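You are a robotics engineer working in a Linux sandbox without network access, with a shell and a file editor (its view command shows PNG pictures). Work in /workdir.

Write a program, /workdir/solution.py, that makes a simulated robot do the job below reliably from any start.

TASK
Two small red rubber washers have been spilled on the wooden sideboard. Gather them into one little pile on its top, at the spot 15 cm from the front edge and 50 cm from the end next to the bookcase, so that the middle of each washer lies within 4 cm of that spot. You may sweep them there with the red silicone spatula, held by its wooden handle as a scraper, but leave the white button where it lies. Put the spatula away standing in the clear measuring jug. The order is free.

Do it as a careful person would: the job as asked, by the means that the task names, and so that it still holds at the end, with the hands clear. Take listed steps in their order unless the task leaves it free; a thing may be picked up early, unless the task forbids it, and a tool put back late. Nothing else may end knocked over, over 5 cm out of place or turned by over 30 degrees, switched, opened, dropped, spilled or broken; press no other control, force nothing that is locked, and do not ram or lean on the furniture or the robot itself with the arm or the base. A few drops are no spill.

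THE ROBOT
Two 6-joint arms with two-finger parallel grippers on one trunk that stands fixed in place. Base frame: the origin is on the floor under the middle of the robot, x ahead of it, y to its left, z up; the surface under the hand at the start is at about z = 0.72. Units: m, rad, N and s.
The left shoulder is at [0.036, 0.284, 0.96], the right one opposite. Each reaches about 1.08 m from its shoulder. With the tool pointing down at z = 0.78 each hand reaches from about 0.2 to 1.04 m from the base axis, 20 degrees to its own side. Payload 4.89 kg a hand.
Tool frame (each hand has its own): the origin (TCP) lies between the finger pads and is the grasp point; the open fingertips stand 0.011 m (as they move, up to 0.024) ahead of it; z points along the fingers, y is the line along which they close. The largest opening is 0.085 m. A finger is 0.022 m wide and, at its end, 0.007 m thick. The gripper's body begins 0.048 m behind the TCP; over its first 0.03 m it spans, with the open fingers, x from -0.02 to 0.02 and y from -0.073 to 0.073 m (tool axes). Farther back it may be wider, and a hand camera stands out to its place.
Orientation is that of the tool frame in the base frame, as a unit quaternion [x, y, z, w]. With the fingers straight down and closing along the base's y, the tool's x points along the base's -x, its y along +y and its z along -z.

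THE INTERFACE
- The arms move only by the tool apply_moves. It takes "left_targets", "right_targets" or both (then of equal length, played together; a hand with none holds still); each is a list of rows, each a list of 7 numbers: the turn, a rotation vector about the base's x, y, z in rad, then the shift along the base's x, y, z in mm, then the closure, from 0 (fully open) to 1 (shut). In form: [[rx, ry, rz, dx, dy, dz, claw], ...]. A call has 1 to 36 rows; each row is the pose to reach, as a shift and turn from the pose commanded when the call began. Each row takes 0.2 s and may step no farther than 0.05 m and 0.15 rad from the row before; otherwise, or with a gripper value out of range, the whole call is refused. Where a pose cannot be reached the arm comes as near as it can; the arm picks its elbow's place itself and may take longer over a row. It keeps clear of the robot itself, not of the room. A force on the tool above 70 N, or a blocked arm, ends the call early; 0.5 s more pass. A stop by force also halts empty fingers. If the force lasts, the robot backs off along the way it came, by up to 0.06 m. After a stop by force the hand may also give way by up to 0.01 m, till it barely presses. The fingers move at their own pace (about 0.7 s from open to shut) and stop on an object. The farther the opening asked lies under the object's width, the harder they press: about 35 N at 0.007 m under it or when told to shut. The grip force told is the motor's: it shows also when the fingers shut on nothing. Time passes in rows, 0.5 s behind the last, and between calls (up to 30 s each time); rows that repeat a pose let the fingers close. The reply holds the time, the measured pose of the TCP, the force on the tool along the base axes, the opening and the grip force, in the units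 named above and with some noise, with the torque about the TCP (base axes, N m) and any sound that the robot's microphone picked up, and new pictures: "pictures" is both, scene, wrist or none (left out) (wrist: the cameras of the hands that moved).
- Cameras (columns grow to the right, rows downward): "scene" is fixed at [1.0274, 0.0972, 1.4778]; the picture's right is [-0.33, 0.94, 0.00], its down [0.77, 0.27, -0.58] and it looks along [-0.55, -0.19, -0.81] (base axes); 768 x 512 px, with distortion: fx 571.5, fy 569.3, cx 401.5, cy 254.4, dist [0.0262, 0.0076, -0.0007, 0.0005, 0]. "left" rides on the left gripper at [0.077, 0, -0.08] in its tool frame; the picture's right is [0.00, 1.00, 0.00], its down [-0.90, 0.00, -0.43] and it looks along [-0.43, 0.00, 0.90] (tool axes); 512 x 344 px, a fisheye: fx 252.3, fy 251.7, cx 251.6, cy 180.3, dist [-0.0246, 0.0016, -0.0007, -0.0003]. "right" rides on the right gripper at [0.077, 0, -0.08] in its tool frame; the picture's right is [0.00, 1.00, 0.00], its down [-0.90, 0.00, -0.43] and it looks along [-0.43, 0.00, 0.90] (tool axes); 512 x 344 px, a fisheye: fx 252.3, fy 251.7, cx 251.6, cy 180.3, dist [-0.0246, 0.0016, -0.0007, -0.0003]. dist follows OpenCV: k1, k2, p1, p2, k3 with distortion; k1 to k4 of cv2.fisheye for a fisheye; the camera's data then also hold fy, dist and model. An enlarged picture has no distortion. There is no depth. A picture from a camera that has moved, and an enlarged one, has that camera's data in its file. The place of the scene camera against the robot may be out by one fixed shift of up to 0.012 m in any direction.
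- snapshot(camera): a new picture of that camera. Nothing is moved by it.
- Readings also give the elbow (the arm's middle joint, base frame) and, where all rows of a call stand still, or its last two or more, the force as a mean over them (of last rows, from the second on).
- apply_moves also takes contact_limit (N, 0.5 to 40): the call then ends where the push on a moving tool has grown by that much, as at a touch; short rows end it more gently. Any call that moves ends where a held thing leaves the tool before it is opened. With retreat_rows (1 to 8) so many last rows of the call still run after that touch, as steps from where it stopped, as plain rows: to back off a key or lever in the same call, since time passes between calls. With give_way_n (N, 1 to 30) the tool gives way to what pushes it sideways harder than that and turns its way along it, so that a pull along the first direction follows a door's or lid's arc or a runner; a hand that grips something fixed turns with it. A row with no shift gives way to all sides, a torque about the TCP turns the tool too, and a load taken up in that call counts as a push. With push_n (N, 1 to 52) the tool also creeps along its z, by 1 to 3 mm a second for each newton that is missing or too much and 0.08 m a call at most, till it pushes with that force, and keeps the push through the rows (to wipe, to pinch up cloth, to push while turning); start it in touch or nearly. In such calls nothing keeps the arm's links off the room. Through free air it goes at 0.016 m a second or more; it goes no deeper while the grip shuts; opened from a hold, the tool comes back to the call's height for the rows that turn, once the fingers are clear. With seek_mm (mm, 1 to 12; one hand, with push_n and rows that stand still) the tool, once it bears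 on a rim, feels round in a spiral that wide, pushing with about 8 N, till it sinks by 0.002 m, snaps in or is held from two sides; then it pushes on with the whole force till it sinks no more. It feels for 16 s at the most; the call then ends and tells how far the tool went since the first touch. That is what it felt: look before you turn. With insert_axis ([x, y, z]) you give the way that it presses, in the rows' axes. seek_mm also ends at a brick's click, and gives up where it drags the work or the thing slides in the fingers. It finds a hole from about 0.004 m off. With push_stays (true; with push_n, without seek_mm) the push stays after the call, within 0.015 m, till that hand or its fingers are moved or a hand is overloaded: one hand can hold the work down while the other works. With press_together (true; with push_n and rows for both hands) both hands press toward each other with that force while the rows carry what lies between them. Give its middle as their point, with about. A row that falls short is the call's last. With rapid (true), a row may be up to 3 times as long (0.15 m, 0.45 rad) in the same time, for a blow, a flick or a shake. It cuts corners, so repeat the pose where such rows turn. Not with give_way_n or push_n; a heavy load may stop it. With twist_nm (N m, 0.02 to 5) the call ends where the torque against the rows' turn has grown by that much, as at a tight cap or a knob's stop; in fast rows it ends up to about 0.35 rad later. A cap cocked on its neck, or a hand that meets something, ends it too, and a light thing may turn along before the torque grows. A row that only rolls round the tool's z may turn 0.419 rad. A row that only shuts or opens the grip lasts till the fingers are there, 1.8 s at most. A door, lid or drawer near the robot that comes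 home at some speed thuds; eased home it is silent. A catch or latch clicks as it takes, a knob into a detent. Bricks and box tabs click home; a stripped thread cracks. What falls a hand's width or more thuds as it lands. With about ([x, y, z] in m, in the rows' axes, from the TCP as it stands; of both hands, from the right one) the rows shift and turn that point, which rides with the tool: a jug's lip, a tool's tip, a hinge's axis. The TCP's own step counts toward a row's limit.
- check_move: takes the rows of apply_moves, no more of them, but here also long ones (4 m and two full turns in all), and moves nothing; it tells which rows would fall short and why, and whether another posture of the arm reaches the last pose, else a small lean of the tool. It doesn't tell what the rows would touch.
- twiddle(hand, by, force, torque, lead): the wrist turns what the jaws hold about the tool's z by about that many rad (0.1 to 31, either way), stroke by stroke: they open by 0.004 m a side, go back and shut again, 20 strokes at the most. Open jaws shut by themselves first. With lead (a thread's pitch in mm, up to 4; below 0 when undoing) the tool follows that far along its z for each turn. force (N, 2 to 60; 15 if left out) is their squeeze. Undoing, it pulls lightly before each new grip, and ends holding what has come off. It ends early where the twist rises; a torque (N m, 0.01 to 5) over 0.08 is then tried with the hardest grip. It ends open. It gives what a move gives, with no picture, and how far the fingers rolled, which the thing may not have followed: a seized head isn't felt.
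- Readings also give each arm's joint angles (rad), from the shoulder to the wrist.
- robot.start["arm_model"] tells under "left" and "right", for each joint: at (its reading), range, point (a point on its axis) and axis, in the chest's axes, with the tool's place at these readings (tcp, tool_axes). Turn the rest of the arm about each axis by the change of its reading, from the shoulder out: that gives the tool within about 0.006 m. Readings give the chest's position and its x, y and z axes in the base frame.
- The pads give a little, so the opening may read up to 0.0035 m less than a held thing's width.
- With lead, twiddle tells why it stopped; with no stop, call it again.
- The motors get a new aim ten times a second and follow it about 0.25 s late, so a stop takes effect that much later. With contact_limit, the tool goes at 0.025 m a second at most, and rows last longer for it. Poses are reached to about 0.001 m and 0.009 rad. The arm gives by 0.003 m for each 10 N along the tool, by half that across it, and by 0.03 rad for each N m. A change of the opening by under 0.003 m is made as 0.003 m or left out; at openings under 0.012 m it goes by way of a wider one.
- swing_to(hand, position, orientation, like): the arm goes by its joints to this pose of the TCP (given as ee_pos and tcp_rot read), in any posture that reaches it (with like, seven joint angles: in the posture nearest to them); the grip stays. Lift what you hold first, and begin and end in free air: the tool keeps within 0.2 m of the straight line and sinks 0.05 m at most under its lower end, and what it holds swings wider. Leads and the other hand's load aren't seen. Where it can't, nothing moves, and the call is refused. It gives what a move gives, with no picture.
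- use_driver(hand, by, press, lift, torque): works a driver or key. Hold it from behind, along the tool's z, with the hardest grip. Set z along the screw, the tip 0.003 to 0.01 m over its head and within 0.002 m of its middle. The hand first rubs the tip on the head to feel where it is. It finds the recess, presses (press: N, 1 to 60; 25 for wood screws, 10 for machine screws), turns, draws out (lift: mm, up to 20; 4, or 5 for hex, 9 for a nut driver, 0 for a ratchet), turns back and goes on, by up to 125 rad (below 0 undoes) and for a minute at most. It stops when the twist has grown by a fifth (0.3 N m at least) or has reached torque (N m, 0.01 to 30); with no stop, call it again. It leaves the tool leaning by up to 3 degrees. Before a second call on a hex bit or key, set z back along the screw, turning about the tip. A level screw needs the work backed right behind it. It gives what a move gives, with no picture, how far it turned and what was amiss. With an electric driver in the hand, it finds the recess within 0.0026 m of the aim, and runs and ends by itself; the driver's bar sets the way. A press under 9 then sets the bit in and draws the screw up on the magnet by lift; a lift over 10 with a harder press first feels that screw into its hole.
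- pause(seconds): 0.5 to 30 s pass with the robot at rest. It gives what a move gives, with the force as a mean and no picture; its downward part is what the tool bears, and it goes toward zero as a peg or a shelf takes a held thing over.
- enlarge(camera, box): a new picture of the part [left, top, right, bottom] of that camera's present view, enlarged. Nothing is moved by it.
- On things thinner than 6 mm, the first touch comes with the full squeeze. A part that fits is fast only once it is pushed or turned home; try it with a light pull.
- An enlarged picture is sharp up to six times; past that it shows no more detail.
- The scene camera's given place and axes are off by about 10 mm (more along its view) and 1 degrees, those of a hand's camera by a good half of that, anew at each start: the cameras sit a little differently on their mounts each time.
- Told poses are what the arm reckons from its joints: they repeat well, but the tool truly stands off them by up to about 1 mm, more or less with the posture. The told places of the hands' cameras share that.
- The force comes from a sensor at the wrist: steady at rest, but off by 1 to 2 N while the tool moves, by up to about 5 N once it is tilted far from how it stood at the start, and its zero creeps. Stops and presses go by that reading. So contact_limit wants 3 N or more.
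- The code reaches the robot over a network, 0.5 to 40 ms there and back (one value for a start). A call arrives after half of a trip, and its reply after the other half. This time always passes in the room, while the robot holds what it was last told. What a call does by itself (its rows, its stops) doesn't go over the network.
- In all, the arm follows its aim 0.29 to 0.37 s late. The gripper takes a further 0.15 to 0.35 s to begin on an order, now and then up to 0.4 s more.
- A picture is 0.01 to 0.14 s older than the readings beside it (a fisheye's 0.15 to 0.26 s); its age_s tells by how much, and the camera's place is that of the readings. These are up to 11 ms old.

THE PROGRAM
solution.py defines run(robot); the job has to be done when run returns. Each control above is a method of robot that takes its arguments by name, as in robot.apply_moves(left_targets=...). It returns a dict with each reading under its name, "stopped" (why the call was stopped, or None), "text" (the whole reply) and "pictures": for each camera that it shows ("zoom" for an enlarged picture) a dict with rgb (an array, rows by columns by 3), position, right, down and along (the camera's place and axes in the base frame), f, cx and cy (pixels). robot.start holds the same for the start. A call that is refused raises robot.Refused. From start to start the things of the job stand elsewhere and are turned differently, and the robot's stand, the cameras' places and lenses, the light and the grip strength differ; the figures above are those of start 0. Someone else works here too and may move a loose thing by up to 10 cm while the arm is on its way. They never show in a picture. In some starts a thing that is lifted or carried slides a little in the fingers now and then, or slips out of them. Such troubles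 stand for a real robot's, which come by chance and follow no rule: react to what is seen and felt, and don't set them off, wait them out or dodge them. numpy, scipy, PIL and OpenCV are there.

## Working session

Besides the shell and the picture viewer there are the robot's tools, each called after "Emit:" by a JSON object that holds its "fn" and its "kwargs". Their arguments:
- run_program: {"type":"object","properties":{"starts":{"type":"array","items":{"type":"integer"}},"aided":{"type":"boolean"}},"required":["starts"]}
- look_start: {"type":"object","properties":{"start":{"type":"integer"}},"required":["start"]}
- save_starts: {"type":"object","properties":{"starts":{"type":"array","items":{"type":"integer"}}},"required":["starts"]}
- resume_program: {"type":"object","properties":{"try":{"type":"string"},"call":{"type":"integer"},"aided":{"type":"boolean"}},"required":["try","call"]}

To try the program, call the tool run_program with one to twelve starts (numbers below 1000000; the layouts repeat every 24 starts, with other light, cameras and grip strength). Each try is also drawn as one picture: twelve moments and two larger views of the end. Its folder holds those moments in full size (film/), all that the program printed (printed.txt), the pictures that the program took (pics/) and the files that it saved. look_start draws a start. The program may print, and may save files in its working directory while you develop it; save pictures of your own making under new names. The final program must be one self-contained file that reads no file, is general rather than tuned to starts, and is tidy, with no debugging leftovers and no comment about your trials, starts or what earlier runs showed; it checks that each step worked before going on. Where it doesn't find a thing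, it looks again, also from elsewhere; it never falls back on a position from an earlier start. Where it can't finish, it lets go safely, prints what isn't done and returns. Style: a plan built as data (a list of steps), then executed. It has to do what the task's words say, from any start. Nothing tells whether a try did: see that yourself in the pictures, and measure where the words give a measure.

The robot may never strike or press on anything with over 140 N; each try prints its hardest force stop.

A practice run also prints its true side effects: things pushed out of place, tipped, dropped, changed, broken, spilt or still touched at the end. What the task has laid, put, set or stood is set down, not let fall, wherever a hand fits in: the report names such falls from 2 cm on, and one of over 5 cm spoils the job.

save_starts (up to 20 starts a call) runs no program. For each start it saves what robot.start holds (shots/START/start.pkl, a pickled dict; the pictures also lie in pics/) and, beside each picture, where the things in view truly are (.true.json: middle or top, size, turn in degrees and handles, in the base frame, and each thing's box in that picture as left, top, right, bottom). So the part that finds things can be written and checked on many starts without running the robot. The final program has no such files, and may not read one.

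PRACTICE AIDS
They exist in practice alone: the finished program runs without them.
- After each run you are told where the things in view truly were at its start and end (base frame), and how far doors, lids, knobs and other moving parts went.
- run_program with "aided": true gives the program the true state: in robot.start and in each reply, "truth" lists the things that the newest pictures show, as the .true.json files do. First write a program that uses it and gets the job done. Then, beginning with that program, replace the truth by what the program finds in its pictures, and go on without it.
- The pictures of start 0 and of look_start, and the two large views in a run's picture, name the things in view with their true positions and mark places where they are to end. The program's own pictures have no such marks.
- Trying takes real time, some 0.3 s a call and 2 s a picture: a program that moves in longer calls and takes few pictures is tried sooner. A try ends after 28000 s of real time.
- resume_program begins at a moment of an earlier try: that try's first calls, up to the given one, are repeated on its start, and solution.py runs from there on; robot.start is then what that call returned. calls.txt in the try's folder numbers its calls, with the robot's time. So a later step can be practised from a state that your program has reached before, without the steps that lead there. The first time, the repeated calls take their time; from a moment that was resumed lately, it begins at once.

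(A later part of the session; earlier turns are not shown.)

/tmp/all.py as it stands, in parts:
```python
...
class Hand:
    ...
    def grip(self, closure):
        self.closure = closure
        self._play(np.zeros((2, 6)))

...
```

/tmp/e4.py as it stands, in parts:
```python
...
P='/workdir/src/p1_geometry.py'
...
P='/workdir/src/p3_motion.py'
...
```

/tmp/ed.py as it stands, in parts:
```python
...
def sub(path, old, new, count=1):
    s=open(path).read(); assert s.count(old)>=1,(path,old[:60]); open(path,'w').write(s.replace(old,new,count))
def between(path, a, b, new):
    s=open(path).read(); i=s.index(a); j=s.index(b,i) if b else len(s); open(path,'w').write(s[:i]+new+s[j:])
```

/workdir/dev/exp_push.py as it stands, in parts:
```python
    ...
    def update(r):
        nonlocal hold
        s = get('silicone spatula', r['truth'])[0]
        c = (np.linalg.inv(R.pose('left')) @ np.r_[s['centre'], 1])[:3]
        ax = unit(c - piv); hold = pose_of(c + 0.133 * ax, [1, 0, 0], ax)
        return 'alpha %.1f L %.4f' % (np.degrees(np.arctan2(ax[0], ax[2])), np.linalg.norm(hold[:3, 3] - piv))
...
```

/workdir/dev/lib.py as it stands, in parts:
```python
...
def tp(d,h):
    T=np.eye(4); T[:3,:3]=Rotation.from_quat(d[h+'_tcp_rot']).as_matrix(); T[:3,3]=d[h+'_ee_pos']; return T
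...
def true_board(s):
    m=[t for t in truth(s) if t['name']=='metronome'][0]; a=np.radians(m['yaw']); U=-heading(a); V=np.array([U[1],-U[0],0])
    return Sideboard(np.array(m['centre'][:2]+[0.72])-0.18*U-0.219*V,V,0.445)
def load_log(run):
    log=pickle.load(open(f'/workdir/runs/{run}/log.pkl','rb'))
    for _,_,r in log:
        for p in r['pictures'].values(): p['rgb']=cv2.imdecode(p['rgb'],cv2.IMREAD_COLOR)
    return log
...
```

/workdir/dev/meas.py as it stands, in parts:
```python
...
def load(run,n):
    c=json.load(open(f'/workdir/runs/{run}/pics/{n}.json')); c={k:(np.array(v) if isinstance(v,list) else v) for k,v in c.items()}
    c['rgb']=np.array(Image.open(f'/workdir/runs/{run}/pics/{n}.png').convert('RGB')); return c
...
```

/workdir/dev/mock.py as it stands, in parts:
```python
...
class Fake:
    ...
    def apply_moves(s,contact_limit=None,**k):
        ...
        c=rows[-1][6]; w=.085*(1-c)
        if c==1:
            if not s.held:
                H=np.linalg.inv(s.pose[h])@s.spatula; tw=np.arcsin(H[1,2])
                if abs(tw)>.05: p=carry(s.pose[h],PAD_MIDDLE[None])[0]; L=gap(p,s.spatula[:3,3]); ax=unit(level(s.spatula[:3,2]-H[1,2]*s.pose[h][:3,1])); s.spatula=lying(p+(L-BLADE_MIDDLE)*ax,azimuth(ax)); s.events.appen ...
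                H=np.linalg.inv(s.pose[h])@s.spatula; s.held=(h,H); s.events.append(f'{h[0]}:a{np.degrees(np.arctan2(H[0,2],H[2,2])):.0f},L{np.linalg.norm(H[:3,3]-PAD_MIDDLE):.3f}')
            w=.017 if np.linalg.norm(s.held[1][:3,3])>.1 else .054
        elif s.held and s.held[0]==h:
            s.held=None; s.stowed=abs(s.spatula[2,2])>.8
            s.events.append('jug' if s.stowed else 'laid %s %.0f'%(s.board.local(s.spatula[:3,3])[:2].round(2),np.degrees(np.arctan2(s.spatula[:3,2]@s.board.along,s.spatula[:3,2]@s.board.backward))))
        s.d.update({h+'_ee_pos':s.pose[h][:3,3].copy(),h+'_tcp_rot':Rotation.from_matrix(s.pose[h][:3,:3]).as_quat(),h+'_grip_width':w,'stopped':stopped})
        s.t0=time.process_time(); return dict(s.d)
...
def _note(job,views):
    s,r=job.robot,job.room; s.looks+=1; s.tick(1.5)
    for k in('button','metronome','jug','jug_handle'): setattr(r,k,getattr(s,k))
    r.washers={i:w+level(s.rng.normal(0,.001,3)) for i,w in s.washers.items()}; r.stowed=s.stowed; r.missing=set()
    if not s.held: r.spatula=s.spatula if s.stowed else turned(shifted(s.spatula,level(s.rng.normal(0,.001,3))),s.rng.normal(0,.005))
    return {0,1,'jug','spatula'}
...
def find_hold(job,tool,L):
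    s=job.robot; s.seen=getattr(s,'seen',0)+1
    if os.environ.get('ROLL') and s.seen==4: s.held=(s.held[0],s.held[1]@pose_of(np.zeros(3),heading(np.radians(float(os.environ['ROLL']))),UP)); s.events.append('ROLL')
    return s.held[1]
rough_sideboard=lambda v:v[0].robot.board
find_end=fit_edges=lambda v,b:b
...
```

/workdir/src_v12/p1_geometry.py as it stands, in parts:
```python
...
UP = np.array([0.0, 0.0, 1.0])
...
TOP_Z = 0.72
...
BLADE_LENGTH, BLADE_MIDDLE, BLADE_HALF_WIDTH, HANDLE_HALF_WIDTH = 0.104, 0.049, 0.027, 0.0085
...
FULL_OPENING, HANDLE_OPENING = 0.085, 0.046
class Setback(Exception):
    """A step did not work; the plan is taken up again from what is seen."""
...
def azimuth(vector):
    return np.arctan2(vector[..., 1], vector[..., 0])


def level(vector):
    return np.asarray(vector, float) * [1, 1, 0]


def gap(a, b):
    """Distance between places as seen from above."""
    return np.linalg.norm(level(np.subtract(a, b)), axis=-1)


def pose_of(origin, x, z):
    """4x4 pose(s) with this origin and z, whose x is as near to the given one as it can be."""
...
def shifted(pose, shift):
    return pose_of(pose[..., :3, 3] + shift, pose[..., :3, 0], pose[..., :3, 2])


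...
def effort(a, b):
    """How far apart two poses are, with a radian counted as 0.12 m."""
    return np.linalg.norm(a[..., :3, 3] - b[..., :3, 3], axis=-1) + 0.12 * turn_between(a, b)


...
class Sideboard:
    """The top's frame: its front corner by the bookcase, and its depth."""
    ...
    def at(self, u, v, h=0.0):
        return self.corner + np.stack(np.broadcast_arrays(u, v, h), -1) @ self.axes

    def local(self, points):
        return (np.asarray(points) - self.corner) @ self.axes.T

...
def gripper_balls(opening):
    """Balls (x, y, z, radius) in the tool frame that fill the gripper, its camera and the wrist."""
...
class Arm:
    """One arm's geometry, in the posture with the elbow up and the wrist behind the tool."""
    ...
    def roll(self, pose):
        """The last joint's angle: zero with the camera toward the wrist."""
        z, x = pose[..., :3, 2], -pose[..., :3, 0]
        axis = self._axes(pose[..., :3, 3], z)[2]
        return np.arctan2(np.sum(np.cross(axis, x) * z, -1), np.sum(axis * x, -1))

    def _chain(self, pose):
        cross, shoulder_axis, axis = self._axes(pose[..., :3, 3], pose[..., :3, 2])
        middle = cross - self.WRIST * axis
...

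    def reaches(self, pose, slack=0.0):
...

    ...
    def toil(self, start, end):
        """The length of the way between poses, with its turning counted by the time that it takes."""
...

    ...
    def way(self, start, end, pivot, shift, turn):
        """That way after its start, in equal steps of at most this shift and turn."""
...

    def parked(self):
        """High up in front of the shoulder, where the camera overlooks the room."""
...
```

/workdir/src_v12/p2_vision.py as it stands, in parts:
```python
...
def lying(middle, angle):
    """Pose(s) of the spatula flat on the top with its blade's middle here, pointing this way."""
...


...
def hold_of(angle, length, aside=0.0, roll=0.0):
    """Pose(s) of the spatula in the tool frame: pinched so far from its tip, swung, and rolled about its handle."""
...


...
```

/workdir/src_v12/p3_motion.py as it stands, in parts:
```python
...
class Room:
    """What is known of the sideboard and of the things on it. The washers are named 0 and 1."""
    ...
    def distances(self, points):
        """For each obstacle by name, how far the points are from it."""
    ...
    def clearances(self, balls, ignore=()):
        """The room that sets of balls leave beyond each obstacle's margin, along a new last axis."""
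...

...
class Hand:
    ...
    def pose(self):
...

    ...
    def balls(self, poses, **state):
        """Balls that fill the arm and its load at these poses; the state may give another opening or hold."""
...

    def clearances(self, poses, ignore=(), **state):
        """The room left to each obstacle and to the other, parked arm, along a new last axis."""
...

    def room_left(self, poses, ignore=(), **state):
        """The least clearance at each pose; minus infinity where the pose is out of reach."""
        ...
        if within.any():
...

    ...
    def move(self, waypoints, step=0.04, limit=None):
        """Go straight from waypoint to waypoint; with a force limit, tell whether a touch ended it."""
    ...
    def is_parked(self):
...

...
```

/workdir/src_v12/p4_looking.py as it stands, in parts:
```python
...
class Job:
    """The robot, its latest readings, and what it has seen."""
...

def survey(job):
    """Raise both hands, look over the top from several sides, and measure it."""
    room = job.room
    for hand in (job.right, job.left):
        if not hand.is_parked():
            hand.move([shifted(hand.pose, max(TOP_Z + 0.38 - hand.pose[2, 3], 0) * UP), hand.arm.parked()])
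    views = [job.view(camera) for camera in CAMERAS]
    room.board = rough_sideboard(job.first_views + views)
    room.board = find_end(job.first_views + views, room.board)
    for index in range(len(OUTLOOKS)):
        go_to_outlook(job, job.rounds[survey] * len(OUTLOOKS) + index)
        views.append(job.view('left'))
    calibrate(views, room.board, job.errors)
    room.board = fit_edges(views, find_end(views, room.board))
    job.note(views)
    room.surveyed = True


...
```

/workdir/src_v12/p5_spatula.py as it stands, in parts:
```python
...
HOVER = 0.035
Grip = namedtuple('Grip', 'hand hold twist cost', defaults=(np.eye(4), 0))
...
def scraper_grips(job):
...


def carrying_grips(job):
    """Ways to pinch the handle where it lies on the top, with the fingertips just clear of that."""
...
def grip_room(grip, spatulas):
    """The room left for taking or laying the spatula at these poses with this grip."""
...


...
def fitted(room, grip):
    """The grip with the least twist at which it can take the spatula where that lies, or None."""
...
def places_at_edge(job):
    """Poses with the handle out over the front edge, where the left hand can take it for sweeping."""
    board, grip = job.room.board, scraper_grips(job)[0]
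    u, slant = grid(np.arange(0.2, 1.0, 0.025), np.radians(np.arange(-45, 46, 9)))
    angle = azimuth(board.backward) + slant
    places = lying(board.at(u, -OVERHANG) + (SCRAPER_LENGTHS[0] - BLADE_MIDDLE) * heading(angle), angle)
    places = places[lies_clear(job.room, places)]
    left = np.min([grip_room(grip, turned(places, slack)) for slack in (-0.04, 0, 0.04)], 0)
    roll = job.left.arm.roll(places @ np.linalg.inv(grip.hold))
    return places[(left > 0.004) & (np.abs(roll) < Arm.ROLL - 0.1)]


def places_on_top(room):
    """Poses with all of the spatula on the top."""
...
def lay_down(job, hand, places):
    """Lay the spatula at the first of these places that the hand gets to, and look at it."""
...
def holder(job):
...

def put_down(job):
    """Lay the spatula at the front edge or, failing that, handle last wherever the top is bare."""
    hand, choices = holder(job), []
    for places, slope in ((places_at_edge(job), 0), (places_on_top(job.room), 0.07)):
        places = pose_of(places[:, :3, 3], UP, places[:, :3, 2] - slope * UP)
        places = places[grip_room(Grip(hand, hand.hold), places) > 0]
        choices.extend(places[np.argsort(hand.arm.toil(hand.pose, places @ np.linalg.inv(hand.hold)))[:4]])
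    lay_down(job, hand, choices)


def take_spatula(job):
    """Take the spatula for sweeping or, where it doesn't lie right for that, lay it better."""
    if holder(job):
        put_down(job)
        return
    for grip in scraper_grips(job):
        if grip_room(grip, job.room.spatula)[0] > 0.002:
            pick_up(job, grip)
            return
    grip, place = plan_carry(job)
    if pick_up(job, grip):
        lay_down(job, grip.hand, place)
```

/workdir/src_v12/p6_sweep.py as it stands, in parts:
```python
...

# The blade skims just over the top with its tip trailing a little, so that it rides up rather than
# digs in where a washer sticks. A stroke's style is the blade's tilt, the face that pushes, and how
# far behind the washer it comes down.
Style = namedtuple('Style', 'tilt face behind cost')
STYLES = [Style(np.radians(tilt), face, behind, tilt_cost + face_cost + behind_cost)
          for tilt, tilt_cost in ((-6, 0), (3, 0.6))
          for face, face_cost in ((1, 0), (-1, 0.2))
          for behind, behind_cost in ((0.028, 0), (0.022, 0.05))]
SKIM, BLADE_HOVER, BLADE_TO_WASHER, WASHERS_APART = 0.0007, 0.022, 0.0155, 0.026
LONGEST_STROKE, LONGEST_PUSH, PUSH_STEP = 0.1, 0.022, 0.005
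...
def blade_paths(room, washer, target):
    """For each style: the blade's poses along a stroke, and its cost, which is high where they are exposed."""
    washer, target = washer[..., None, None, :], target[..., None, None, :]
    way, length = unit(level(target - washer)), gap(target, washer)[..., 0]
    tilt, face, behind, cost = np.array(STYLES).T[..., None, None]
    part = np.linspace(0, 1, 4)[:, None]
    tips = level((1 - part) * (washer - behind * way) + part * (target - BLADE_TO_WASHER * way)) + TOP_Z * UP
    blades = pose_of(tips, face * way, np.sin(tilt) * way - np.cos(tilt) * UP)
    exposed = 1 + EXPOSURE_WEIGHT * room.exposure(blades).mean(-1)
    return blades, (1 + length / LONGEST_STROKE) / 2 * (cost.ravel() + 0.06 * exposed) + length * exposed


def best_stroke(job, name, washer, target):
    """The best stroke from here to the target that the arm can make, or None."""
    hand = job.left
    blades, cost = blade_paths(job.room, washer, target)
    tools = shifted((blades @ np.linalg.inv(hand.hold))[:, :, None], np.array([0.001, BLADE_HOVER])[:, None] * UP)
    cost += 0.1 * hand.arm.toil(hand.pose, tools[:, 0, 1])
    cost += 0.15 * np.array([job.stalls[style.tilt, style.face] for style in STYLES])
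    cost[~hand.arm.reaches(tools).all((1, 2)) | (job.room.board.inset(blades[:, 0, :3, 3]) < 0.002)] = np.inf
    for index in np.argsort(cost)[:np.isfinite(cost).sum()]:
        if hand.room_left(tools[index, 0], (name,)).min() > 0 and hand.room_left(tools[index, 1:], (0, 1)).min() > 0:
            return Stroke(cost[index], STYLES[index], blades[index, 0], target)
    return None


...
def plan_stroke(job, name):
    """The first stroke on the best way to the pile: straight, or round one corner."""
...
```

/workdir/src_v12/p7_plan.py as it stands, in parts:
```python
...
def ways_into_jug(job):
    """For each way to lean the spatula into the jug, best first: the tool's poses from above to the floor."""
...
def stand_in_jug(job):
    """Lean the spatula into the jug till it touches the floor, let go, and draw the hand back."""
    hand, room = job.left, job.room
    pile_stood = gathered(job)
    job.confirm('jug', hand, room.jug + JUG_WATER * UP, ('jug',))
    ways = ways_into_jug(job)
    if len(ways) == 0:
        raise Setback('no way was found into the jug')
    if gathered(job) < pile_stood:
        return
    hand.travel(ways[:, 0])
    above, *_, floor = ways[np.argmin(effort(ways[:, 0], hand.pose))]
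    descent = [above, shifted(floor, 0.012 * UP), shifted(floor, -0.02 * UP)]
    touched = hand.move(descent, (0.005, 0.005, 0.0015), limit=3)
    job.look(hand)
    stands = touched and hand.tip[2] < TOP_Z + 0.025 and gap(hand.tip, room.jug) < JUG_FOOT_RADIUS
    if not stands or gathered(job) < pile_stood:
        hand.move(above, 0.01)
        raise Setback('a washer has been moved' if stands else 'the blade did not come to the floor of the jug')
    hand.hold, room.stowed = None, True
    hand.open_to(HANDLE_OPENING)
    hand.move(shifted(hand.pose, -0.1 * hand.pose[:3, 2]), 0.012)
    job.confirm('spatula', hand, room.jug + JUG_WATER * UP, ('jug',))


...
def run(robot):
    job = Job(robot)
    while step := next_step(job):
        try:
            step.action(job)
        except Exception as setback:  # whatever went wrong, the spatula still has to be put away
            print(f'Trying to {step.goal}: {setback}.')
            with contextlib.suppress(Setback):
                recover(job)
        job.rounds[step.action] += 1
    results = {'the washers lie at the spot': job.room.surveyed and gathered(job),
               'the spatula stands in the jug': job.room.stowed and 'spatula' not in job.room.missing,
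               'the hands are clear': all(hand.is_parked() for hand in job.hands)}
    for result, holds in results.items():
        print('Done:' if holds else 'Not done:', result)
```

```bash
cd /workdir && python3 - <<'E'
exec(open('/workdir/dev/lib.py').read())
np.set_printoptions(legacy='1.25',suppress=True,linewidth=200,precision=3)
for run in ('037_start191','036_start179'):
    log=pickle.load(open(f'runs/{run}/log.pkl','rb'))
    for i in range(5):
        n,k,r=log[i]
        print(i,list(k),len(list(k.values())[0]) if k else '',*[np.array(r[x]) for x in('right_ee_pos','right_joint angles','right_elbow','left_ee_pos','left_elbow')],r.get('stopped'),{x:r[x] for x in r if 'sound' in x})
        if i in(1,) : print(np.array(k['right_targets'])[:,3:6].round().tolist())
E
grep -l blocked runs/*/printed.txt; ls runs/037_start191/film | head -20
```

```text
0 []  [ 0.628 -0.325  0.99 ] [-0.068  0.227  0.     1.716  1.941  1.571 -0.068] [ 0.155 -0.42   1.374] [0.667 0.264 1.012] [0.195 0.408 1.363] None {}
1 ['right_targets'] 15 [ 0.587 -0.304  1.161] [-0.033  0.073  0.     1.447  1.52   1.573 -0.031] [ 0.092 -0.414  1.384] [0.667 0.264 1.012] [0.195 0.408 1.363] stopped in row 8 (right hand): the arm was blocked; the commanded pose is now the measured one {}
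[[0.0, 0.0, 37.0], [0.0, 0.0, 73.0], [0.0, 0.0, 110.0], [0.0, 0.0, 110.0], [-24.0, 4.0, 141.0], [-49.0, 9.0, 172.0], [-73.0, 13.0, 203.0], [-97.0, 17.0, 234.0], [-121.0, 22.0, 266.0], [-146.0, 26.0, 297.0], [-170.0, 30.0, 328.0], [-194.0, 34.0, 359.0], [-219.0, 39.0, 390.0], [-219.0, 39.0, 390.0], [-219.0, 39.0, 390.0]]
2 ['right_targets'] 12 [ 0.558 -0.3    1.197] [-0.03   0.012  0.     1.421  1.436  1.571 -0.028] [ 0.065 -0.413  1.385] [0.667 0.264 1.012] [0.195 0.408 1.363] stopped in row 6 (right hand): the arm was blocked; the commanded pose is now the measured one {}
3 ['right_targets'] 10 [ 0.41  -0.286  1.379] [ 0.    -0.143  0.     1.052  0.913  1.571  0.   ] [ 0.    -0.413  1.381] [0.667 0.264 1.012] [0.195 0.408 1.363] None {}
4 ['left_targets'] 16 [ 0.41  -0.286  1.38 ] [ 0.    -0.143  0.     1.052  0.913  1.571  0.   ] [ 0.    -0.413  1.381] [0.409 0.285 1.38 ] [-0.     0.413  1.381] None {}
0 []  [ 0.527 -0.299  0.983] [-0.028  0.014  0.     1.976  1.99   1.571 -0.026] [ 0.066 -0.413  1.385] [0.664 0.331 0.955] [0.2   0.423 1.361] None {}
1 ['right_targets'] 14 [ 0.409 -0.285  1.38 ] [ 0.002 -0.14   0.     1.049  0.908  1.571  0.003] [ 0.001 -0.413  1.381] [0.664 0.331 0.955] [0.2   0.423 1.361] None {}
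[[0.0, 0.0, 39.0], [0.0, 0.0, 78.0], [0.0, 0.0, 117.0], [0.0, 0.0, 117.0], [-15.0, 2.0, 152.0], [-29.0, 3.0, 187.0], [-44.0, 5.0, 222.0], [-59.0, 7.0, 257.0], [-73.0, 8.0, 292.0], [-88.0, 10.0, 327.0], [-103.0, 12.0, 362.0], [-118.0, 13.0, 397.0], [-118.0, 13.0, 397.0], [-118.0, 13.0, 397.0]]
2 ['left_targets'] 17 [ 0.409 -0.285  1.38 ] [ 0.002 -0.14   0.     1.049  0.908  1.571  0.003] [ 0.001 -0.413  1.381] [0.41  0.286 1.38 ] [0.001 0.413 1.381] None {}
runs/037_start191/printed.txt
00_0s.png
01_37s.png
02_64s.png
03_92s.png
04_126s.png
05_157s.png
06_197s.png
07_218s.png
08_243s.png
09_252s.png
10_269s.png
11_285s.pngTraceback (most recent call last):
  File "<stdin>", line 7, in <module>
KeyError: 'right_ee_pos'
```

```bash
cd /workdir && python3 - <<'E'
exec(open('/workdir/dev/lib.py').read())
np.set_printoptions(legacy='1.25',suppress=True,linewidth=200,precision=3)
log=load_log('037_start191'); T=true_board(191); A=Arm('right',log[0][2])
for i in (0,1,2,3):
    B=A.balls(tp(log[i][2],'right'),.085); n=len(gripper_balls(.085))
    print(i,[tuple((1000*T.local(b[:3])).round().astype(int))+(int(1000*b[3]),) for b in B[[n-3,n-1,n,n+2,n+5,n+8]]])
ims=[log[0][2]['pictures']['right']['rgb'],log[0][2]['pictures']['left']['rgb'],log[7][2]['pictures']['right']['rgb'],cv2.resize(log[0][2]['pictures']['scene']['rgb'],(512,344))]
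cv2.imwrite('/tmp/a.png',(255*(np.vstack([np.hstack(ims[:2]),np.hstack(ims[2:])])[...,::-1]/255)**.7).astype(np.uint8))
print({k:v for k,v in log[1][2].items() if k not in('pictures','state') and not k.startswith('left')})
E
```

```text
0 [(215, 223, 540, 46), (156, 163, 364, 26), (149, 147, 512, 62), (48, 235, 512, 60), (-72, 98, 583, 50), (-192, -40, 654, 75)]
1 [(201, 178, 711, 46), (141, 119, 535, 26), (133, 105, 683, 62), (35, 197, 683, 60), (-99, 54, 674, 50), (-233, -89, 664, 75)]
2 [(182, 155, 747, 46), (123, 96, 571, 26), (113, 82, 718, 62), (16, 174, 718, 60), (-118, 33, 692, 50), (-251, -108, 665, 75)]
3 [(87, 40, 929, 46), (28, -19, 753, 26), (16, -31, 901, 62), (-78, 64, 901, 60), (-188, -45, 781, 50), (-297, -155, 661, 75)]
{'stopped': 'stopped in row 8 (right hand): the arm was blocked; the commanded pose is now the measured one', 'clock': 3.0, 'right_ee_pos': [0.5869, -0.3038, 1.1612], 'right_tcp_rot': [0.0, 1.0, -0.001, 0.0], 'right_force': [0.5, -0.1, -0.1], 'right_wrist_torque': [0.02, 0.06, 0.0], 'right_grip_width': 0.0851, 'right_grip_force': 0.0, 'right_joint angles': [-0.033, 0.073, 0.0, 1.447, 1.52, 1.573, -0.031], 'right_elbow': [0.0922, -0.414, 1.3839], "right joints allow a turn about the tool's z of": [2.967, -2.967], 'the right forearm leant on something, up to 26 N': '', 'chest position': [-0.0002, -0.0001, 0.9601], 'chest axes': [[1.0, -0.0001, 0.0], [0.0001, 1.0, 0.0001], [0.0, -0.0001, 1.0]], 'stops so far': 1, 'stopped in row 8 (right hand)': 'the arm was blocked; the commanded pose is now the measured one', 'stack': ['survey', 'move']}
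```

View /tmp/a.png

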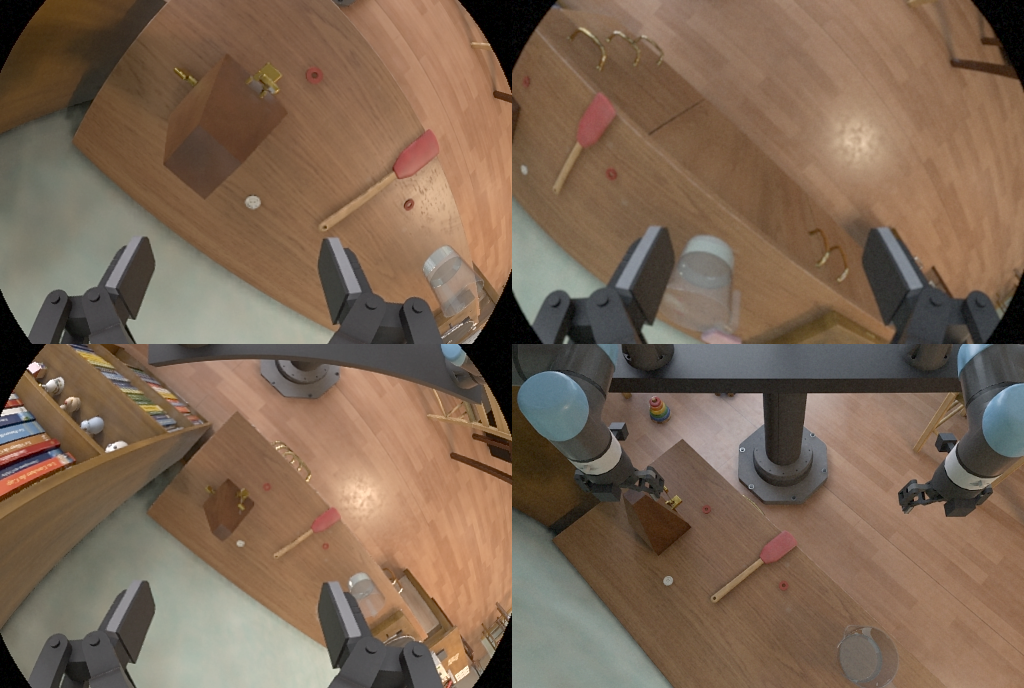

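```bash
cd /workdir && python3 - <<'E'
exec(open('/workdir/dev/lib.py').read())
import re
np.set_printoptions(legacy='1.25',suppress=True,linewidth=200,precision=3)
C=Counter(); where={}
for f in sorted(glob.glob('runs/03*/log.pkl')+glob.glob('runs/02[7-9]*/log.pkl')):
    log=pickle.load(open(f,'rb'))
    for i,(n,k,r) in enumerate(log):
        for key,val in r.items():
            if key in log[0][2] or key in('state',): continue
            kk=re.sub(r'[\d.]+','#',key)+(': '+re.sub(r'[-\d.]+','#',val)[:50] if isinstance(val,str) else ''); C[kk]+=1; where.setdefault(kk,[]).append((f[5:17],i,r['stack'][-2:]))
for k,c in C.most_common(): print(c,k[:130],where[k][:6] if c<30 else '')
E
```

```text
10764 taken:  
9521 left joints allow a turn about the tool's z of 
8788 left_mean force 
8788 right_mean force 
973 stopped in row # (left hand): the force on the tool changed by as much as was as 
774 right joints allow a turn about the tool's z of 
263 stops so far: #, the hardest at # N 
101 stopped in row # (left hand): the held thing left the tool; the commanded pose i 
88 stops so far 
50 heard: thud 
7 stopped in row # (right hand): the held thing left the tool; the commanded pose i [('029_start70/', 24, ['pick_up', 'move']), ('030_start94/', 25, ['travel', 'move']), ('032_start124', 24, ['pick_up', 'move']), ('033_start140', 25, ['travel', 'move']), ('035_start162', 29, ['travel', 'move']), ('036_start169', 24, ['pick_up', 'move'])]
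7 stopped in row # (right hand): the force on the tool changed by as much as was as [('029_start70/', 40, ['lay_down', 'move']), ('029_start72/', 26, ['lay_down', 'move']), ('030_start79/', 27, ['lay_down', 'move']), ('030_start92/', 26, ['lay_down', 'move']), ('032_start120', 26, ['lay_down', 'move']), ('035_start164', 26, ['lay_down', 'move'])]
5 heard: thud, thud [('029_start71/', 64, ['recover', 'open_to']), ('030_start94/', 55, ['recover', 'open_to']), ('032_start124', 156, ['travel', 'move']), ('032_start124', 188, ['travel', 'move']), ('035_start166', 69, ['recover', 'open_to'])]
3 left hand out of reach, approached as far as the arm can: row # (row #: joint # at its end (# is at the shou [('033_start133', 390, ['travel', 'move']), ('033_start134', 446, ['travel', 'move']), ('033_start134', 447, ['travel', 'move'])]
3 the right forearm leant on something, up to # N:  [('037_start191', 1, ['survey', 'move']), ('037_start191', 2, ['survey', 'move']), ('037_start191', 3, ['survey', 'move'])]
2 stopped in row # (left hand): the force on the tool passed its limit at # N (the [('033_start139', 307, ['sweep', 'move']), ('033_start143', 168, ['sweep', 'move'])]
2 stopped in row # (right hand): the arm was blocked; the commanded pose is now the [('037_start191', 1, ['survey', 'move']), ('037_start191', 2, ['survey', 'move'])]
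1 heard: thud, thud, thud [('031_start105', 87, ['recover', 'open_to'])]
```

```bash
cd /workdir && python3 - <<'E'
exec(open('dev/ed.py').read())
sub('src/p4_looking.py','''def survey(job):
    """Raise both hands, look over the top from several sides, and measure it."""
    room = job.room
    for hand in (job.right, job.left):
        if not hand.is_parked():
            hand.move([shifted(hand.pose, max(TOP_Z + 0.38 - hand.pose[2, 3], 0) * UP), hand.arm.parked()])
''','''def park_unseeing(hand):
    """Park before the room is known: straight up, and then back by way of the middle, away from the furniture."""
    ends = np.stack([shifted(hand.pose, max(TOP_Z + 0.38 - hand.pose[2, 3], 0) * UP), hand.arm.parked()])
    hand.move([ends[0], *shifted(ends, ends[:, :3, 3] * [0, -0.3, 0]), ends[1]])


def survey(job):
    """Raise both hands, look over the top from several sides, and measure it."""
    room = job.room
    for hand in (job.right, job.left):
        if not hand.is_parked():
            park_unseeing(hand)
''')
E
cat > dev/state.py <<'E'
"""job_at(run, call): a Job rebuilt from a log, on a robot that only records"""
exec(open('/workdir/dev/lib.py').read())
np.set_printoptions(legacy='1.25',suppress=True,linewidth=200,precision=3)
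def job_at(run,call):
    log=load_log(run)
    class R:
        start=log[0][2]
        class Refused(Exception): pass
    job=Job(R)
    for n,k,r in log[:call+1]: job.readings.update(r)
    st=log[call][2]['state']
    for k,v in st.items():
        if k=='board': job.room.board=Sideboard(v['corner'],v['backward'],v['depth'])
        elif k=='holds': job.left.hold,job.right.hold=v
        elif k=='errors': job.errors.update(v)
        else: setattr(job.room,k,v)
    return job
E
python3 - <<'E'
exec(open('/workdir/dev/state.py').read())
job=job_at('037_start190',213); h=job.left
for a in (-20,-10,-3,5,10,15,20,27,35,42):
    h.hold=hold_of(np.radians(a),.218); out=[]
    for places, slope in ((places_at_edge(job), 0), (places_on_top(job.room), 0.07)):
        places = pose_of(places[:, :3, 3], UP, places[:, :3, 2] - slope * UP)
        g=grip_room(Grip(h,h.hold),places); out.append((len(places),(g>0).sum(),g.max().round(3)))
    print(a,out,len(ways_into_jug(job)))
E
python3 - <<'E'
exec(open('/workdir/dev/lib.py').read())
np.set_printoptions(legacy='1.25',suppress=True,linewidth=200,precision=3)
rows=[];A=[]
for f in sorted(glob.glob('runs/03*/log.pkl')):
    log=pickle.load(open(f,'rb')); n=int(f.split('start')[1].split('/')[0]); R=Room(); R.board=true_board(n); R.surveyed=True; arm=Arm('right',log[0][2]); P=tp(log[0][2],'right')
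    ends=np.stack([shifted(P,max(TOP_Z+.38-P[2,3],0)*UP),arm.parked()]); res=[]
    for W in ([P,*ends],[P,ends[0],*shifted(ends,ends[:,:3,3]*[0,-.3,0]),ends[1]]):
        poses=np.concatenate([arm.way(a,b,np.eye(4),.01,.05) for a,b in zip(W,W[1:])]); B=arm.balls(poses,.085); d=(R.distances(B[...,:3])['bookcase']-B[...,3]).min(-1); res.append((d.min(),d[0],d[-1]))
    rows.append((res[0][0],res[1][0],*res[0][1:],n,*P[:3,3]))
    a=[np.degrees(np.arctan2(H[0,2],H[2,2])) for _,_,r in log[1:] if 'state' in r and r['stack'][0]=='sweep' and (H:=r['state']['holds'][0]) is not None]
    if a: A.append(round(min(a)))
print(np.array(sorted(rows)[:8])); print(sorted(A))
E
```

```text
-20 [(103, 63, 0.022), (209, 0, -0.025)] 3
-10 [(103, 35, 0.022), (209, 0, -0.015)] 1
-3 [(103, 0, -inf), (209, 0, -inf)] 0
5 [(103, 10, 0.022), (209, 4, 0.003)] 0
10 [(103, 35, 0.022), (209, 12, 0.009)] 3
15 [(103, 60, 0.022), (209, 17, 0.008)] 3
20 [(103, 68, 0.022), (209, 38, 0.008)] 5
27 [(103, 103, 0.022), (209, 57, 0.007)] 5
35 [(103, 103, 0.022), (209, 61, 0.007)] 7
42 [(103, 103, 0.022), (209, 64, 0.006)] 7
[[ -0.028  -0.028  -0.028   0.059 133.      0.606  -0.496   0.968]
 [ -0.022  -0.017  -0.013   0.015 191.      0.628  -0.325   0.99 ]
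 [ -0.019  -0.019  -0.019   0.015 167.      0.476  -0.296   1.009]
 [ -0.014  -0.012  -0.01    0.059 145.      0.591  -0.468   1.013]
 [ -0.011  -0.008  -0.008   0.015 119.      0.484  -0.283   1.018]
 [ -0.01   -0.007  -0.007   0.015 143.      0.484  -0.282   1.014]
 [ -0.009  -0.007  -0.005   0.059 166.      0.594  -0.459   0.988]
 [ -0.007  -0.007  -0.006   0.059 121.      0.634  -0.455   1.02 ]]
[-3, 0, 3, 4, 6, 9, 10, 11, 12, 12, 13, 13, 13, 14, 15, 15, 16, 16, 16, 17, 17, 17, 17, 18, 18, 18, 19, 19, 20, 20, 20, 20, 20, 21, 21, 22, 22, 22, 22, 23, 23, 23, 23, 23, 24, 24, 24, 24, 24, 24, 25, 25, 26, 26, 26, 26, 26, 26, 26, 27, 27, 27, 27, 27, 27, 27, 27, 27, 27, 27, 27, 27, 27, 27, 27, 27, 27, 27, 27, 27, 27, 27]
```

```bash
cd /workdir && python3 dev/show.py 037_start181 64 88 | grep -v " l $"; python3 - <<'E'
exec(open('/workdir/dev/state.py').read())
job=job_at('037_start181',84); h=job.left; R=job.room; T=true_board(181)
def worst(poses,ig):
    B=h.balls(poses); out={}
    for n,d in R.distances(B[...,:3]).items():
        c=d-B[...,3]-R.MARGINS.get(n,.012)
        if n not in ig and c.min()<.006: out[n]=(round(1000*c.min()),np.unravel_index(c.argmin(),c.shape),B.shape[-2])
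    return out,h.arm.reaches(poses)
print(worst(h.pose[None],(0,1,'sideboard')))
for du in (0,.01,.02,.04): print(du,worst(shifted(h.pose,du*R.board.along)[None],(0,1,'sideboard')))
print(R.board.local(R.metronome),R.board.local(R.washers[1]),R.board.local(h.tip),R.board.axes@(h.pose@h.hold)[:3,:3])
job=job_at('037_start181',62); s=plan_stroke(job,1); print(s.style,job.room.board.local(s.target))
E
```

```text
65 sweep>set_blade l t121 [ 63  83 227] tip[37 80  0] w18 F1 stopped in row
66 sweep l t125 [ 97  86 227] tip[71 86  1] w18 F1 
69 sweep l t128 [117  90 227] tip[91 88  1] w18 F1 
72 sweep l t132 [137  90 227] tip[110  89   0] w18 F1 
75 sweep l t136 [155  92 228] tip[128  90   1] w18 F1 
78 sweep l t140 [177  95 228] tip[152  93   1] w18 F1 
81 sweep l t143 [199  98 227] tip[173  96   0] w18 F1 
84 sweep l t146 [191  97 250] tip[156  95  24] w18 F2 
87 recover l t157 [191  97 279] tip[160  95  53] w18 F1 
88 recover l t167 [191  97 310] tip[160  95  84] w18 F1 
({'metronome': (-1, (0, 38), 54)}, array([ True]))
0 ({'metronome': (-1, (0, 38), 54)}, array([ True]))
0.01 ({'metronome': (-1, (0, 38), 54)}, array([ True]))
0.02 ({'metronome': (-1, (0, 38), 54)}, array([ True]))
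0.04 ({'metronome': (-1, (0, 38), 54)}, array([ True]))
[0.181 0.218 0.   ] [0.187 0.095 0.002] [0.158 0.092 0.024] [[ 0.987 -0.067 -0.148]
 [ 0.066  0.998 -0.011]
 [-0.149 -0.001 -0.989]]
Style(tilt=-0.10471975511965978, face=1, behind=0.028, cost=0) [0.36  0.1   0.002]
```

```bash
cd /workdir && python3 - <<'E'
exec(open('dev/ed.py').read())
between('src/p6_sweep.py','# The blade skims','SKIM,','''# The blade skims just over the top with its tip trailing a little, so that it rides up rather than
# digs in where a washer sticks. A stroke's style is the blade's tilt, the face that pushes, and how
# far behind the washer and to its side the blade comes down.
Style = namedtuple('Style', 'tilt face behind aside cost')
STYLES = [Style(np.radians(tilt), face, behind, aside, tilt_cost + face_cost + place_cost)
          for tilt, tilt_cost in ((-6, 0), (3, 0.6))
          for face, face_cost in ((1, 0), (-1, 0.2))
          for behind, aside, place_cost in ((0.028, 0, 0), (0.022, 0, 0.05), (0.022, 0.012, 0.7), (0.022, -0.012, 0.7))]
''')
sub('src/p6_sweep.py',"""    tilt, face, behind, cost = np.array(STYLES).T[..., None, None]
    part = np.linspace(0, 1, 4)[:, None]
    tips = level((1 - part) * (washer - behind * way) + part * (target - BLADE_TO_WASHER * way)) + TOP_Z * UP
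    blades = pose_of(tips, face * way, np.sin(tilt) * way - np.cos(tilt) * UP)
""","""    tilt, face, behind, aside, cost = np.array(STYLES).T[..., None, None]
    part = np.linspace(0, 1, 4)[:, None]
    tips = level((1 - part) * (washer - behind * way) + part * (target - BLADE_TO_WASHER * way)) + TOP_Z * UP
    blades = pose_of(tips + aside * np.cross(UP, way), face * way, np.sin(tilt) * way - np.cos(tilt) * UP)
""")
sub('src/p5_spatula.py','''    """Lay the spatula at the front edge or, failing that, handle last wherever the top is bare."""
    hand, choices = holder(job), []
    for places, slope in ((places_at_edge(job), 0), (places_on_top(job.room), 0.07)):
        places = pose_of(places[:, :3, 3], UP, places[:, :3, 2] - slope * UP)
''','''    """Lay the spatula on either face: at the front edge or, failing that, handle last where the top is bare."""
    hand, choices = holder(job), []
    for places, slope in ((places_at_edge(job), 0), (places_on_top(job.room), 0.07)):
        places = np.concatenate([pose_of(places[:, :3, 3], face, places[:, :3, 2] - slope * UP) for face in (UP, -UP)])
''')
sub('src/p7_plan.py',"""        raise Setback('no way was found into the jug')
""","""        put_down(job)
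        raise Setback('no way was found into the jug, so the spatula is taken anew')
""")
E
cat > dev/deadzones.py <<'E'
"""deadzones.py LAYOUT [angle]: where on the top a washer can't be swept from"""
a=__import__('sys').argv[1:]; __name__='x'; exec(open('/workdir/dev/mock.py').read())
F=Fake(int(a[0])); job=Job(F); r=job.room; r.board=F.board; r.surveyed=True; _note(job,None); r.spatula=None; job.left.hold=hold_of(np.radians(float(a[1]) if len(a)>1 else 27),.222); job.readings['left_grip_width']=.017
r.washers[0]=r.spot+.012*r.board.along+.002*UP; T=0
for v in np.arange(.32,.0,-.02):
    line=''
    for u in np.arange(.02,.96,.02):
        p=r.board.at(u,v,.002); r.washers[1]=p; D=r.distances(p[None])
        if min(D[k][0] for k in('jug','metronome','button',0))<.012: line+='#'; continue
        if gap(p,r.spot)<.026: line+='o'; continue
        t=time.time()
        try: s=plan_stroke(job,1); line+='a' if s.style.aside else '.'
        except Setback: line+='X'
        T=max(T,time.time()-t)
    print('%3d'%round(1000*v),line,flush=True)
print('slowest %.1f'%T)
E
export OMP_NUM_THREADS=1; (timeout 560 python3 dev/deadzones.py 13 > /tmp/d1 & timeout 560 python3 dev/deadzones.py 22 >/tmp/d2; wait); paste /tmp/d1 /tmp/d2
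```

```text
320 XXXXXXXXXXXXX##XXXXXXXXXXXXXXXXXXXXXXXXXXXXXXXX	320 XXXXXXXXXXXXXXX##XXXXXXXXXXXXXXXXXXXXXXXXXXXXXX
300 XXXXXXXXXXXXX##a...............XXXXXXXXXXXXXXXX	300 XXXXXXXXXXXXa.a##a.............XXXXXXXXXXXXXXXX
280 XXXXX#######X##a...............a..aXXXXXXXXXXXX	280 XXXXX#######a.a##a.............a...XXXXX####XXX
260 XXXXX#######XXX.................a..a.XXXXXXXXXX	260 XXXXX#######Xa.aa...............a..aXXXX#####XX
240 XXXXX#######Xa....................aa.XXXXXXXXXX	240 XXXXX#######Xa....................aaXXX######XX
220 ..aXX#######X.......................aXXXXXXXXXX	220 ..aXX#######X.......................aXXX#####XX
200 ..aXX#######X.....................aXXXXXXXXXXXX	200 ..aXX#######X........................aaX####XXX
180 ...aX#######X.....................aXXXX####XXXX	180 ...aX#######X..........................XXXXXXa.
160 a..aX#######a..........o##........aXXXX#####XXX	160 a..aX#######a..........o##..............aXaaaaa
140 a...aXXXXXXaa..........o##........aaXX######XXX	140 a...aXXXXXXaa..........o##....................a
	120 a...aaXXXXX....................................
	100 a.....aaaaa....................................
	 80 a..............................................
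```

```bash
cd /workdir && python3 - <<'E'
exec(open('dev/ed.py').read())
sub('src/p6_sweep.py','''    """The best stroke from here to the target that the arm can make, or None."""
    hand = job.left
''','''    """The best stroke from here to the target that the arm can make, or None. After a stall it may be tighter."""
    hand, least = job.left, -0.004 if job.stalls[sweep] > 1 else 0
''')
sub('src/p6_sweep.py',"""        if hand.room_left(tools[index, 0], (name,)).min() > 0 and hand.room_left(tools[index, 1:], (0, 1)).min() > 0:
""","""        if (hand.room_left(tools[index, 0], (name,)).min() > least
                and hand.room_left(tools[index, 1:], (0, 1)).min() > least):
""")
sub('dev/mock.py',"    return s.held[1]\n","""    if os.environ.get('SWING') and s.seen==7: s.held=(s.held[0],hold_of(np.radians(float(os.environ['SWING'])),.22)); s.events.append('SWING')
    return s.held[1]
""")
E
f(){ cat /tmp/m1a.txt /tmp/m1b.txt | sed 's/ hold.*cpu/ cpu/; s/|.*SWING//; s/-6[fb]\** //g; s/Trying to //g' | cut -c1-190; }
sh dev/mockall.sh "" 400 | sed 's/-6[fb]\** //g; s/ hold.*cpu/ cpu/' | cut -c1-120 | paste - -; SWING=0 sh dev/mockall.sh "" 10 >/dev/null; f
python3 - <<'E'
exec(open('/workdir/dev/state.py').read())
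job=job_at('037_start181',86)
for st in (1,2):
    job.stalls[sweep]=st; t=time.time(); s=plan_stroke(job,1); print(s.style,job.room.board.local(s.target),time.time()-t)
E
```

```text
0 193s cpu 11| jug | [13, 12] 	1 228s cpu 8| jug | [12, 16] 
2 251s cpu 4| jug | [8, 16] 	3 275s cpu 5| jug | [15, 15] 
4 232s cpu 3| jug | [19, 12] 	5 270s cpu 4| jug | [16, 13] 
6 192s cpu 4| jug | [17, 12] 	7 189s cpu 5| jug | [16, 13] 
8 204s cpu 5| jug | [8, 16] 	9 216s cpu 6| jug | [15, 13] 
10 189s cpu 2| jug | [16, 8] 	11 176s cpu 3| jug | [18, 16] 
12 209s cpu 4| jug | [16, 17] 	13 279s cpu 5| jug | [17, 19] 
14 271s cpu 8| jug | [17, 15] 	15 233s cpu 4| jug | [14, 10] 
16 201s cpu 3| jug | [16, 12] 	17 213s cpu 3| jug | [16, 14] 
18 257s cpu 3| jug | [16, 12] 	19 248s cpu 4| jug | [16, 15] 
20 229s cpu 3| jug | [15, 13] 	21 201s cpu 3| jug | [16, 12] 
22 306s cpu 5| jug | [15, 15] 	23 231s cpu 4| jug | [12, 13] 
0 194s cpu 11 jug | [13, 12] 
1 214s cpu 7 jug | [13, 16] 
2 302s cpu 4 laid [0.78 0.18] 9 l:a27,L0.222 jug | [8, 16] {'stand the spatula in the jug: no way was found into the jug, so the spatula is taken anew.': 1}
3 326s cpu 5 laid [0.78 0.18] 9 l:a27,L0.222 jug | [15, 15] {'stand the spatula in the jug: no way was found into the jug, so the spatula is taken anew.': 1}
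4 232s cpu 3 jug | [11, 15] 
5 262s cpu 4 jug | [12, 13] 
6 182s cpu 4 jug | [17, 12] 
7 213s cpu 5 jug | [13, 13] 
8 255s cpu 6 laid [0.89 0.17] 18 l:a27,L0.222 jug | [8, 18] {'stand the spatula in the jug: no way was found into the jug, so the spatula is taken anew.': 1}
9 260s cpu 5 laid [0.61 0.14] 36 l:a27,L0.222 jug | [16, 13] {'stand the spatula in the jug: no way was found into the jug, so the spatula is taken anew.': 1}
10 322s cpu 44 laid [0.9  0.18] 0 | [16, 8] {'stand the spatula in the jug: no way was found into the jug, so the spatula is taken anew.': 1, 'take the spatula by its handle: no way was foun
11 179s cpu 3 jug | [18, 16] 
12 254s cpu 4 laid [0.61 0.14] 36 l:a27,L0.221 jug | [16, 12] {'stand the spatula in the jug: no way was found into the jug, so the spatula is taken anew.': 1}
13 264s cpu 5 jug | [13, 19] 
14 251s cpu 6 jug | [9, 16] 
15 266s cpu 4 laid [0.94 0.17] 18 l:a27,L0.222 jug | [17, 12] {'stand the spatula in the jug: no way was found into the jug, so the spatula is taken anew.': 1}
16 200s cpu 3 jug | [16, 12] 
17 251s cpu 4 laid [0.61 0.14] 36 l:a27,L0.223 jug | [17, 14] {'stand the spatula in the jug: no way was found into the jug, so the spatula is taken anew.': 1}
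18 305s cpu 4 laid [0.87 0.17] 18 l:a27,L0.221 jug | [16, 14] {'stand the spatula in the jug: no way was found into the jug, so the spatula is taken anew.': 1}
19 269s cpu 3 laid [0.87 0.17] 18 l:a27,L0.221 jug | [15, 15] {'stand the spatula in the jug: no way was found into the jug, so the spatula is taken anew.': 1}
20 275s cpu 4 laid [0.89 0.17] 18 l:a27,L0.222 jug | [16, 13] {'stand the spatula in the jug: no way was found into the jug, so the spatula is taken anew.': 1}
21 202s cpu 3 jug | [16, 12] 
22 342s cpu 11 laid [0.61 0.14] 36 l:a27,L0.225 jug | [16, 15] {'sweep the washers together at the spot: no way was found to sweep a washer to the spot.': 4, 'sweep the washers together at t
23 223s cpu 4 jug | [16, 13] 
Style(tilt=-0.10471975511965978, face=1, behind=0.022, aside=0.012, cost=0.7) [0.485 0.154 0.002] 0.9689986705780029
Style(tilt=-0.10471975511965978, face=1, behind=0.022, aside=0.012, cost=0.7) [0.485 0.154 0.002] 1.02386474609375
```

```bash
cd /workdir && cat > /tmp/dbg.py <<'E'
__name__='x'; exec(open('/workdir/dev/mock.py').read())
np.set_printoptions(legacy='1.25',suppress=True,linewidth=200,precision=3)
_pc=plan_carry; n=[0]
def plan_carry(job):
    n[0]+=1
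    if n[0]==2:
        R=job.room; print(R.board.local(R.spatula[:3,3]),R.board.axes@R.spatula[:3,2],R.board.local(R.jug))
        for g in scraper_grips(job):
            t=R.spatula@np.linalg.inv(g.hold); print(g.hand.arm.reaches(t),g.hand.arm.reaches(shifted(t,HOVER*UP)),g.hand.arm.roll(t),g.hand.clearances(t,('spatula',),opening=HANDLE_OPENING))
        print([g for g in (fitted(R,g) for g in carrying_grips(job)) if g is not None].__len__())
        raise SystemExit
    return _pc(job)
run(Fake(10))
E
SWING=0 python3 /tmp/dbg.py
```

```text
Trying to stand the spatula in the jug: no way was found into the jug, so the spatula is taken anew.
[0.9   0.179 0.006] [-0.003  1.     0.   ] [1.014 0.096 0.   ]
False False -0.6806362313541392 [0.024 0.464 0.027 0.747 0.402 0.386 0.498 0.608 0.09  0.408]
False False -0.6913289437983925 [0.024 0.471 0.034 0.747 0.406 0.39  0.502 0.61  0.096 0.408]
False False -0.7023263496328642 [0.025 0.478 0.041 0.747 0.409 0.393 0.507 0.612 0.102 0.409]
0
```

```bash
cd /workdir && python3 - <<'E'
s=open('/tmp/dbg.py').read()
s=s.replace("        raise SystemExit","""        E=places_at_edge(job); i=np.argmin(effort(E,R.spatula)); print(effort(E[i],R.spatula),R.board.local(E[:,:3,3])[:,0].max())
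        A=job.left.arm
        for P in (E[i],R.spatula):
            t=P@np.linalg.inv(scraper_grips(job)[0].hold); _,w,sa=A._chain(t); print(t[:3,3],np.linalg.norm(w-A.base),t[:3,2]@sa)
        raise SystemExit""")
open('/tmp/dbg.py','w').write(s)
E
SWING=0 python3 /tmp/dbg.py | tail -3
```

```text
0.37774419911698176 0.918601772751238
[0.887 0.315 0.729] 0.6214913823771147 -0.7749452307428059
[0.887 0.316 0.724] 0.8448754826062133 -0.7771831745588813
```

```bash
cd /workdir && python3 - <<'E'
exec(open('dev/ed.py').read())
between('src/p5_spatula.py','def put_down(job):','def take_spatula','''def put_down(job):
    """Lay the spatula at the front edge, else handle last where the top is bare, else at the edge upside down."""
    hand, edge, choices = holder(job), places_at_edge(job), []
    for places, face, slope in ((edge, UP, 0), (places_on_top(job.room), UP, 0.07), (edge, -UP, 0)):
        places = pose_of(places[:, :3, 3], face, places[:, :3, 2] - slope * UP)
        places = places[grip_room(Grip(hand, hand.hold), places) > 0]
        choices.extend(places[np.argsort(hand.arm.toil(hand.pose, places @ np.linalg.inv(hand.hold)))[:3]])
    lay_down(job, hand, choices)


''')
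sub('src/p5_spatula.py',"""    roll = job.left.arm.roll(places @ np.linalg.inv(grip.hold))
    return places[(left > 0.004) & (np.abs(roll) < Arm.ROLL - 0.1)]
""","""    return places[(left > 0.004) & job.left.arm.reaches(places @ np.linalg.inv(grip.hold), slack=-0.012)]
""")
sub('dev/mock.py',"s.held=None; s.stowed=abs(s.spatula[2,2])>.8\n","s.held=None; s.stowed=abs(s.spatula[2,2])>.8\n            if not s.stowed: s.events.append('FLIP'*int(s.spatula[2,0]<0)); s.spatula=lying(s.spatula[:3,3]-BLADE_MIDDLE*s.spatula[:3,2],azimuth(s.spatula[:3,2]))\n")
E
f(){ cat /tmp/m1a.txt /tmp/m1b.txt | sed 's/ hold.*cpu/ cpu/; s/|.*SWING//; s/-6[fb]\** //g; s/Trying to //g; s/stand the spatula in the jug: no way was found into the jug, so the spatula is taken anew/NOJUG/; s/sweep the washers together at the spot//g' | cut -c1-170; }
for s in 0 7 -12; do echo SWING $s; SWING=$s sh dev/mockall.sh "" 10 >/dev/null; f | grep laid; f | grep -vc "jug |"; done
```

```text
SWING 0
2 294s cpu 4 FLIP laid [0.78 0.18] 9 l:a27,L0.222 jug | [8, 16] {'NOJUG.': 1}
3 320s cpu 5 FLIP laid [0.78 0.18] 9 l:a27,L0.222 jug | [15, 15] {'NOJUG.': 1}
8 244s cpu 5 FLIP laid [0.87 0.17] 18 l:a27,L0.222 jug | [8, 18] {'NOJUG.': 1}
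9 260s cpu 6 FLIP laid [0.61 0.14] 36 l:a27,L0.222 jug | [16, 13] {'NOJUG.': 1}
10 256s cpu 3 FLIP laid [0.9  0.18] 0 l:a27,L0.223 jug | [16, 8] {'NOJUG.': 1}
12 256s cpu 4 FLIP laid [0.61 0.14] 36 l:a27,L0.221 jug | [16, 12] {'NOJUG.': 1}
15 269s cpu 4 FLIP laid [0.94 0.17] 18 l:a27,L0.222 jug | [17, 12] {'NOJUG.': 1}
17 253s cpu 4 FLIP laid [0.61 0.14] 36 l:a27,L0.223 jug | [17, 14] {'NOJUG.': 1}
18 298s cpu 4 FLIP laid [0.87 0.17] 18 l:a27,L0.221 jug | [16, 14] {'NOJUG.': 1}
19 259s cpu 3 FLIP laid [0.87 0.17] 18 l:a27,L0.221 jug | [15, 15] {'NOJUG.': 1}
20 265s cpu 4 FLIP laid [0.87 0.17] 18 l:a27,L0.222 jug | [16, 13] {'NOJUG.': 1}
22 338s cpu 11 FLIP laid [0.61 0.14] 36 l:a27,L0.225 jug | [16, 15] {': no way was found to sweep a washer to the spot.': 4, ': the strokes get nowhere, so the spatula is
0
SWING 7
9 251s cpu 6  laid [0.74 0.18] -9 l:a27,L0.221 jug | [16, 13] {'NOJUG.': 1}
22 336s cpu 5  laid [0.74 0.18] -9 l:a27,L0.222 jug | [17, 15] {'NOJUG.': 1}
0
SWING -12
0
```

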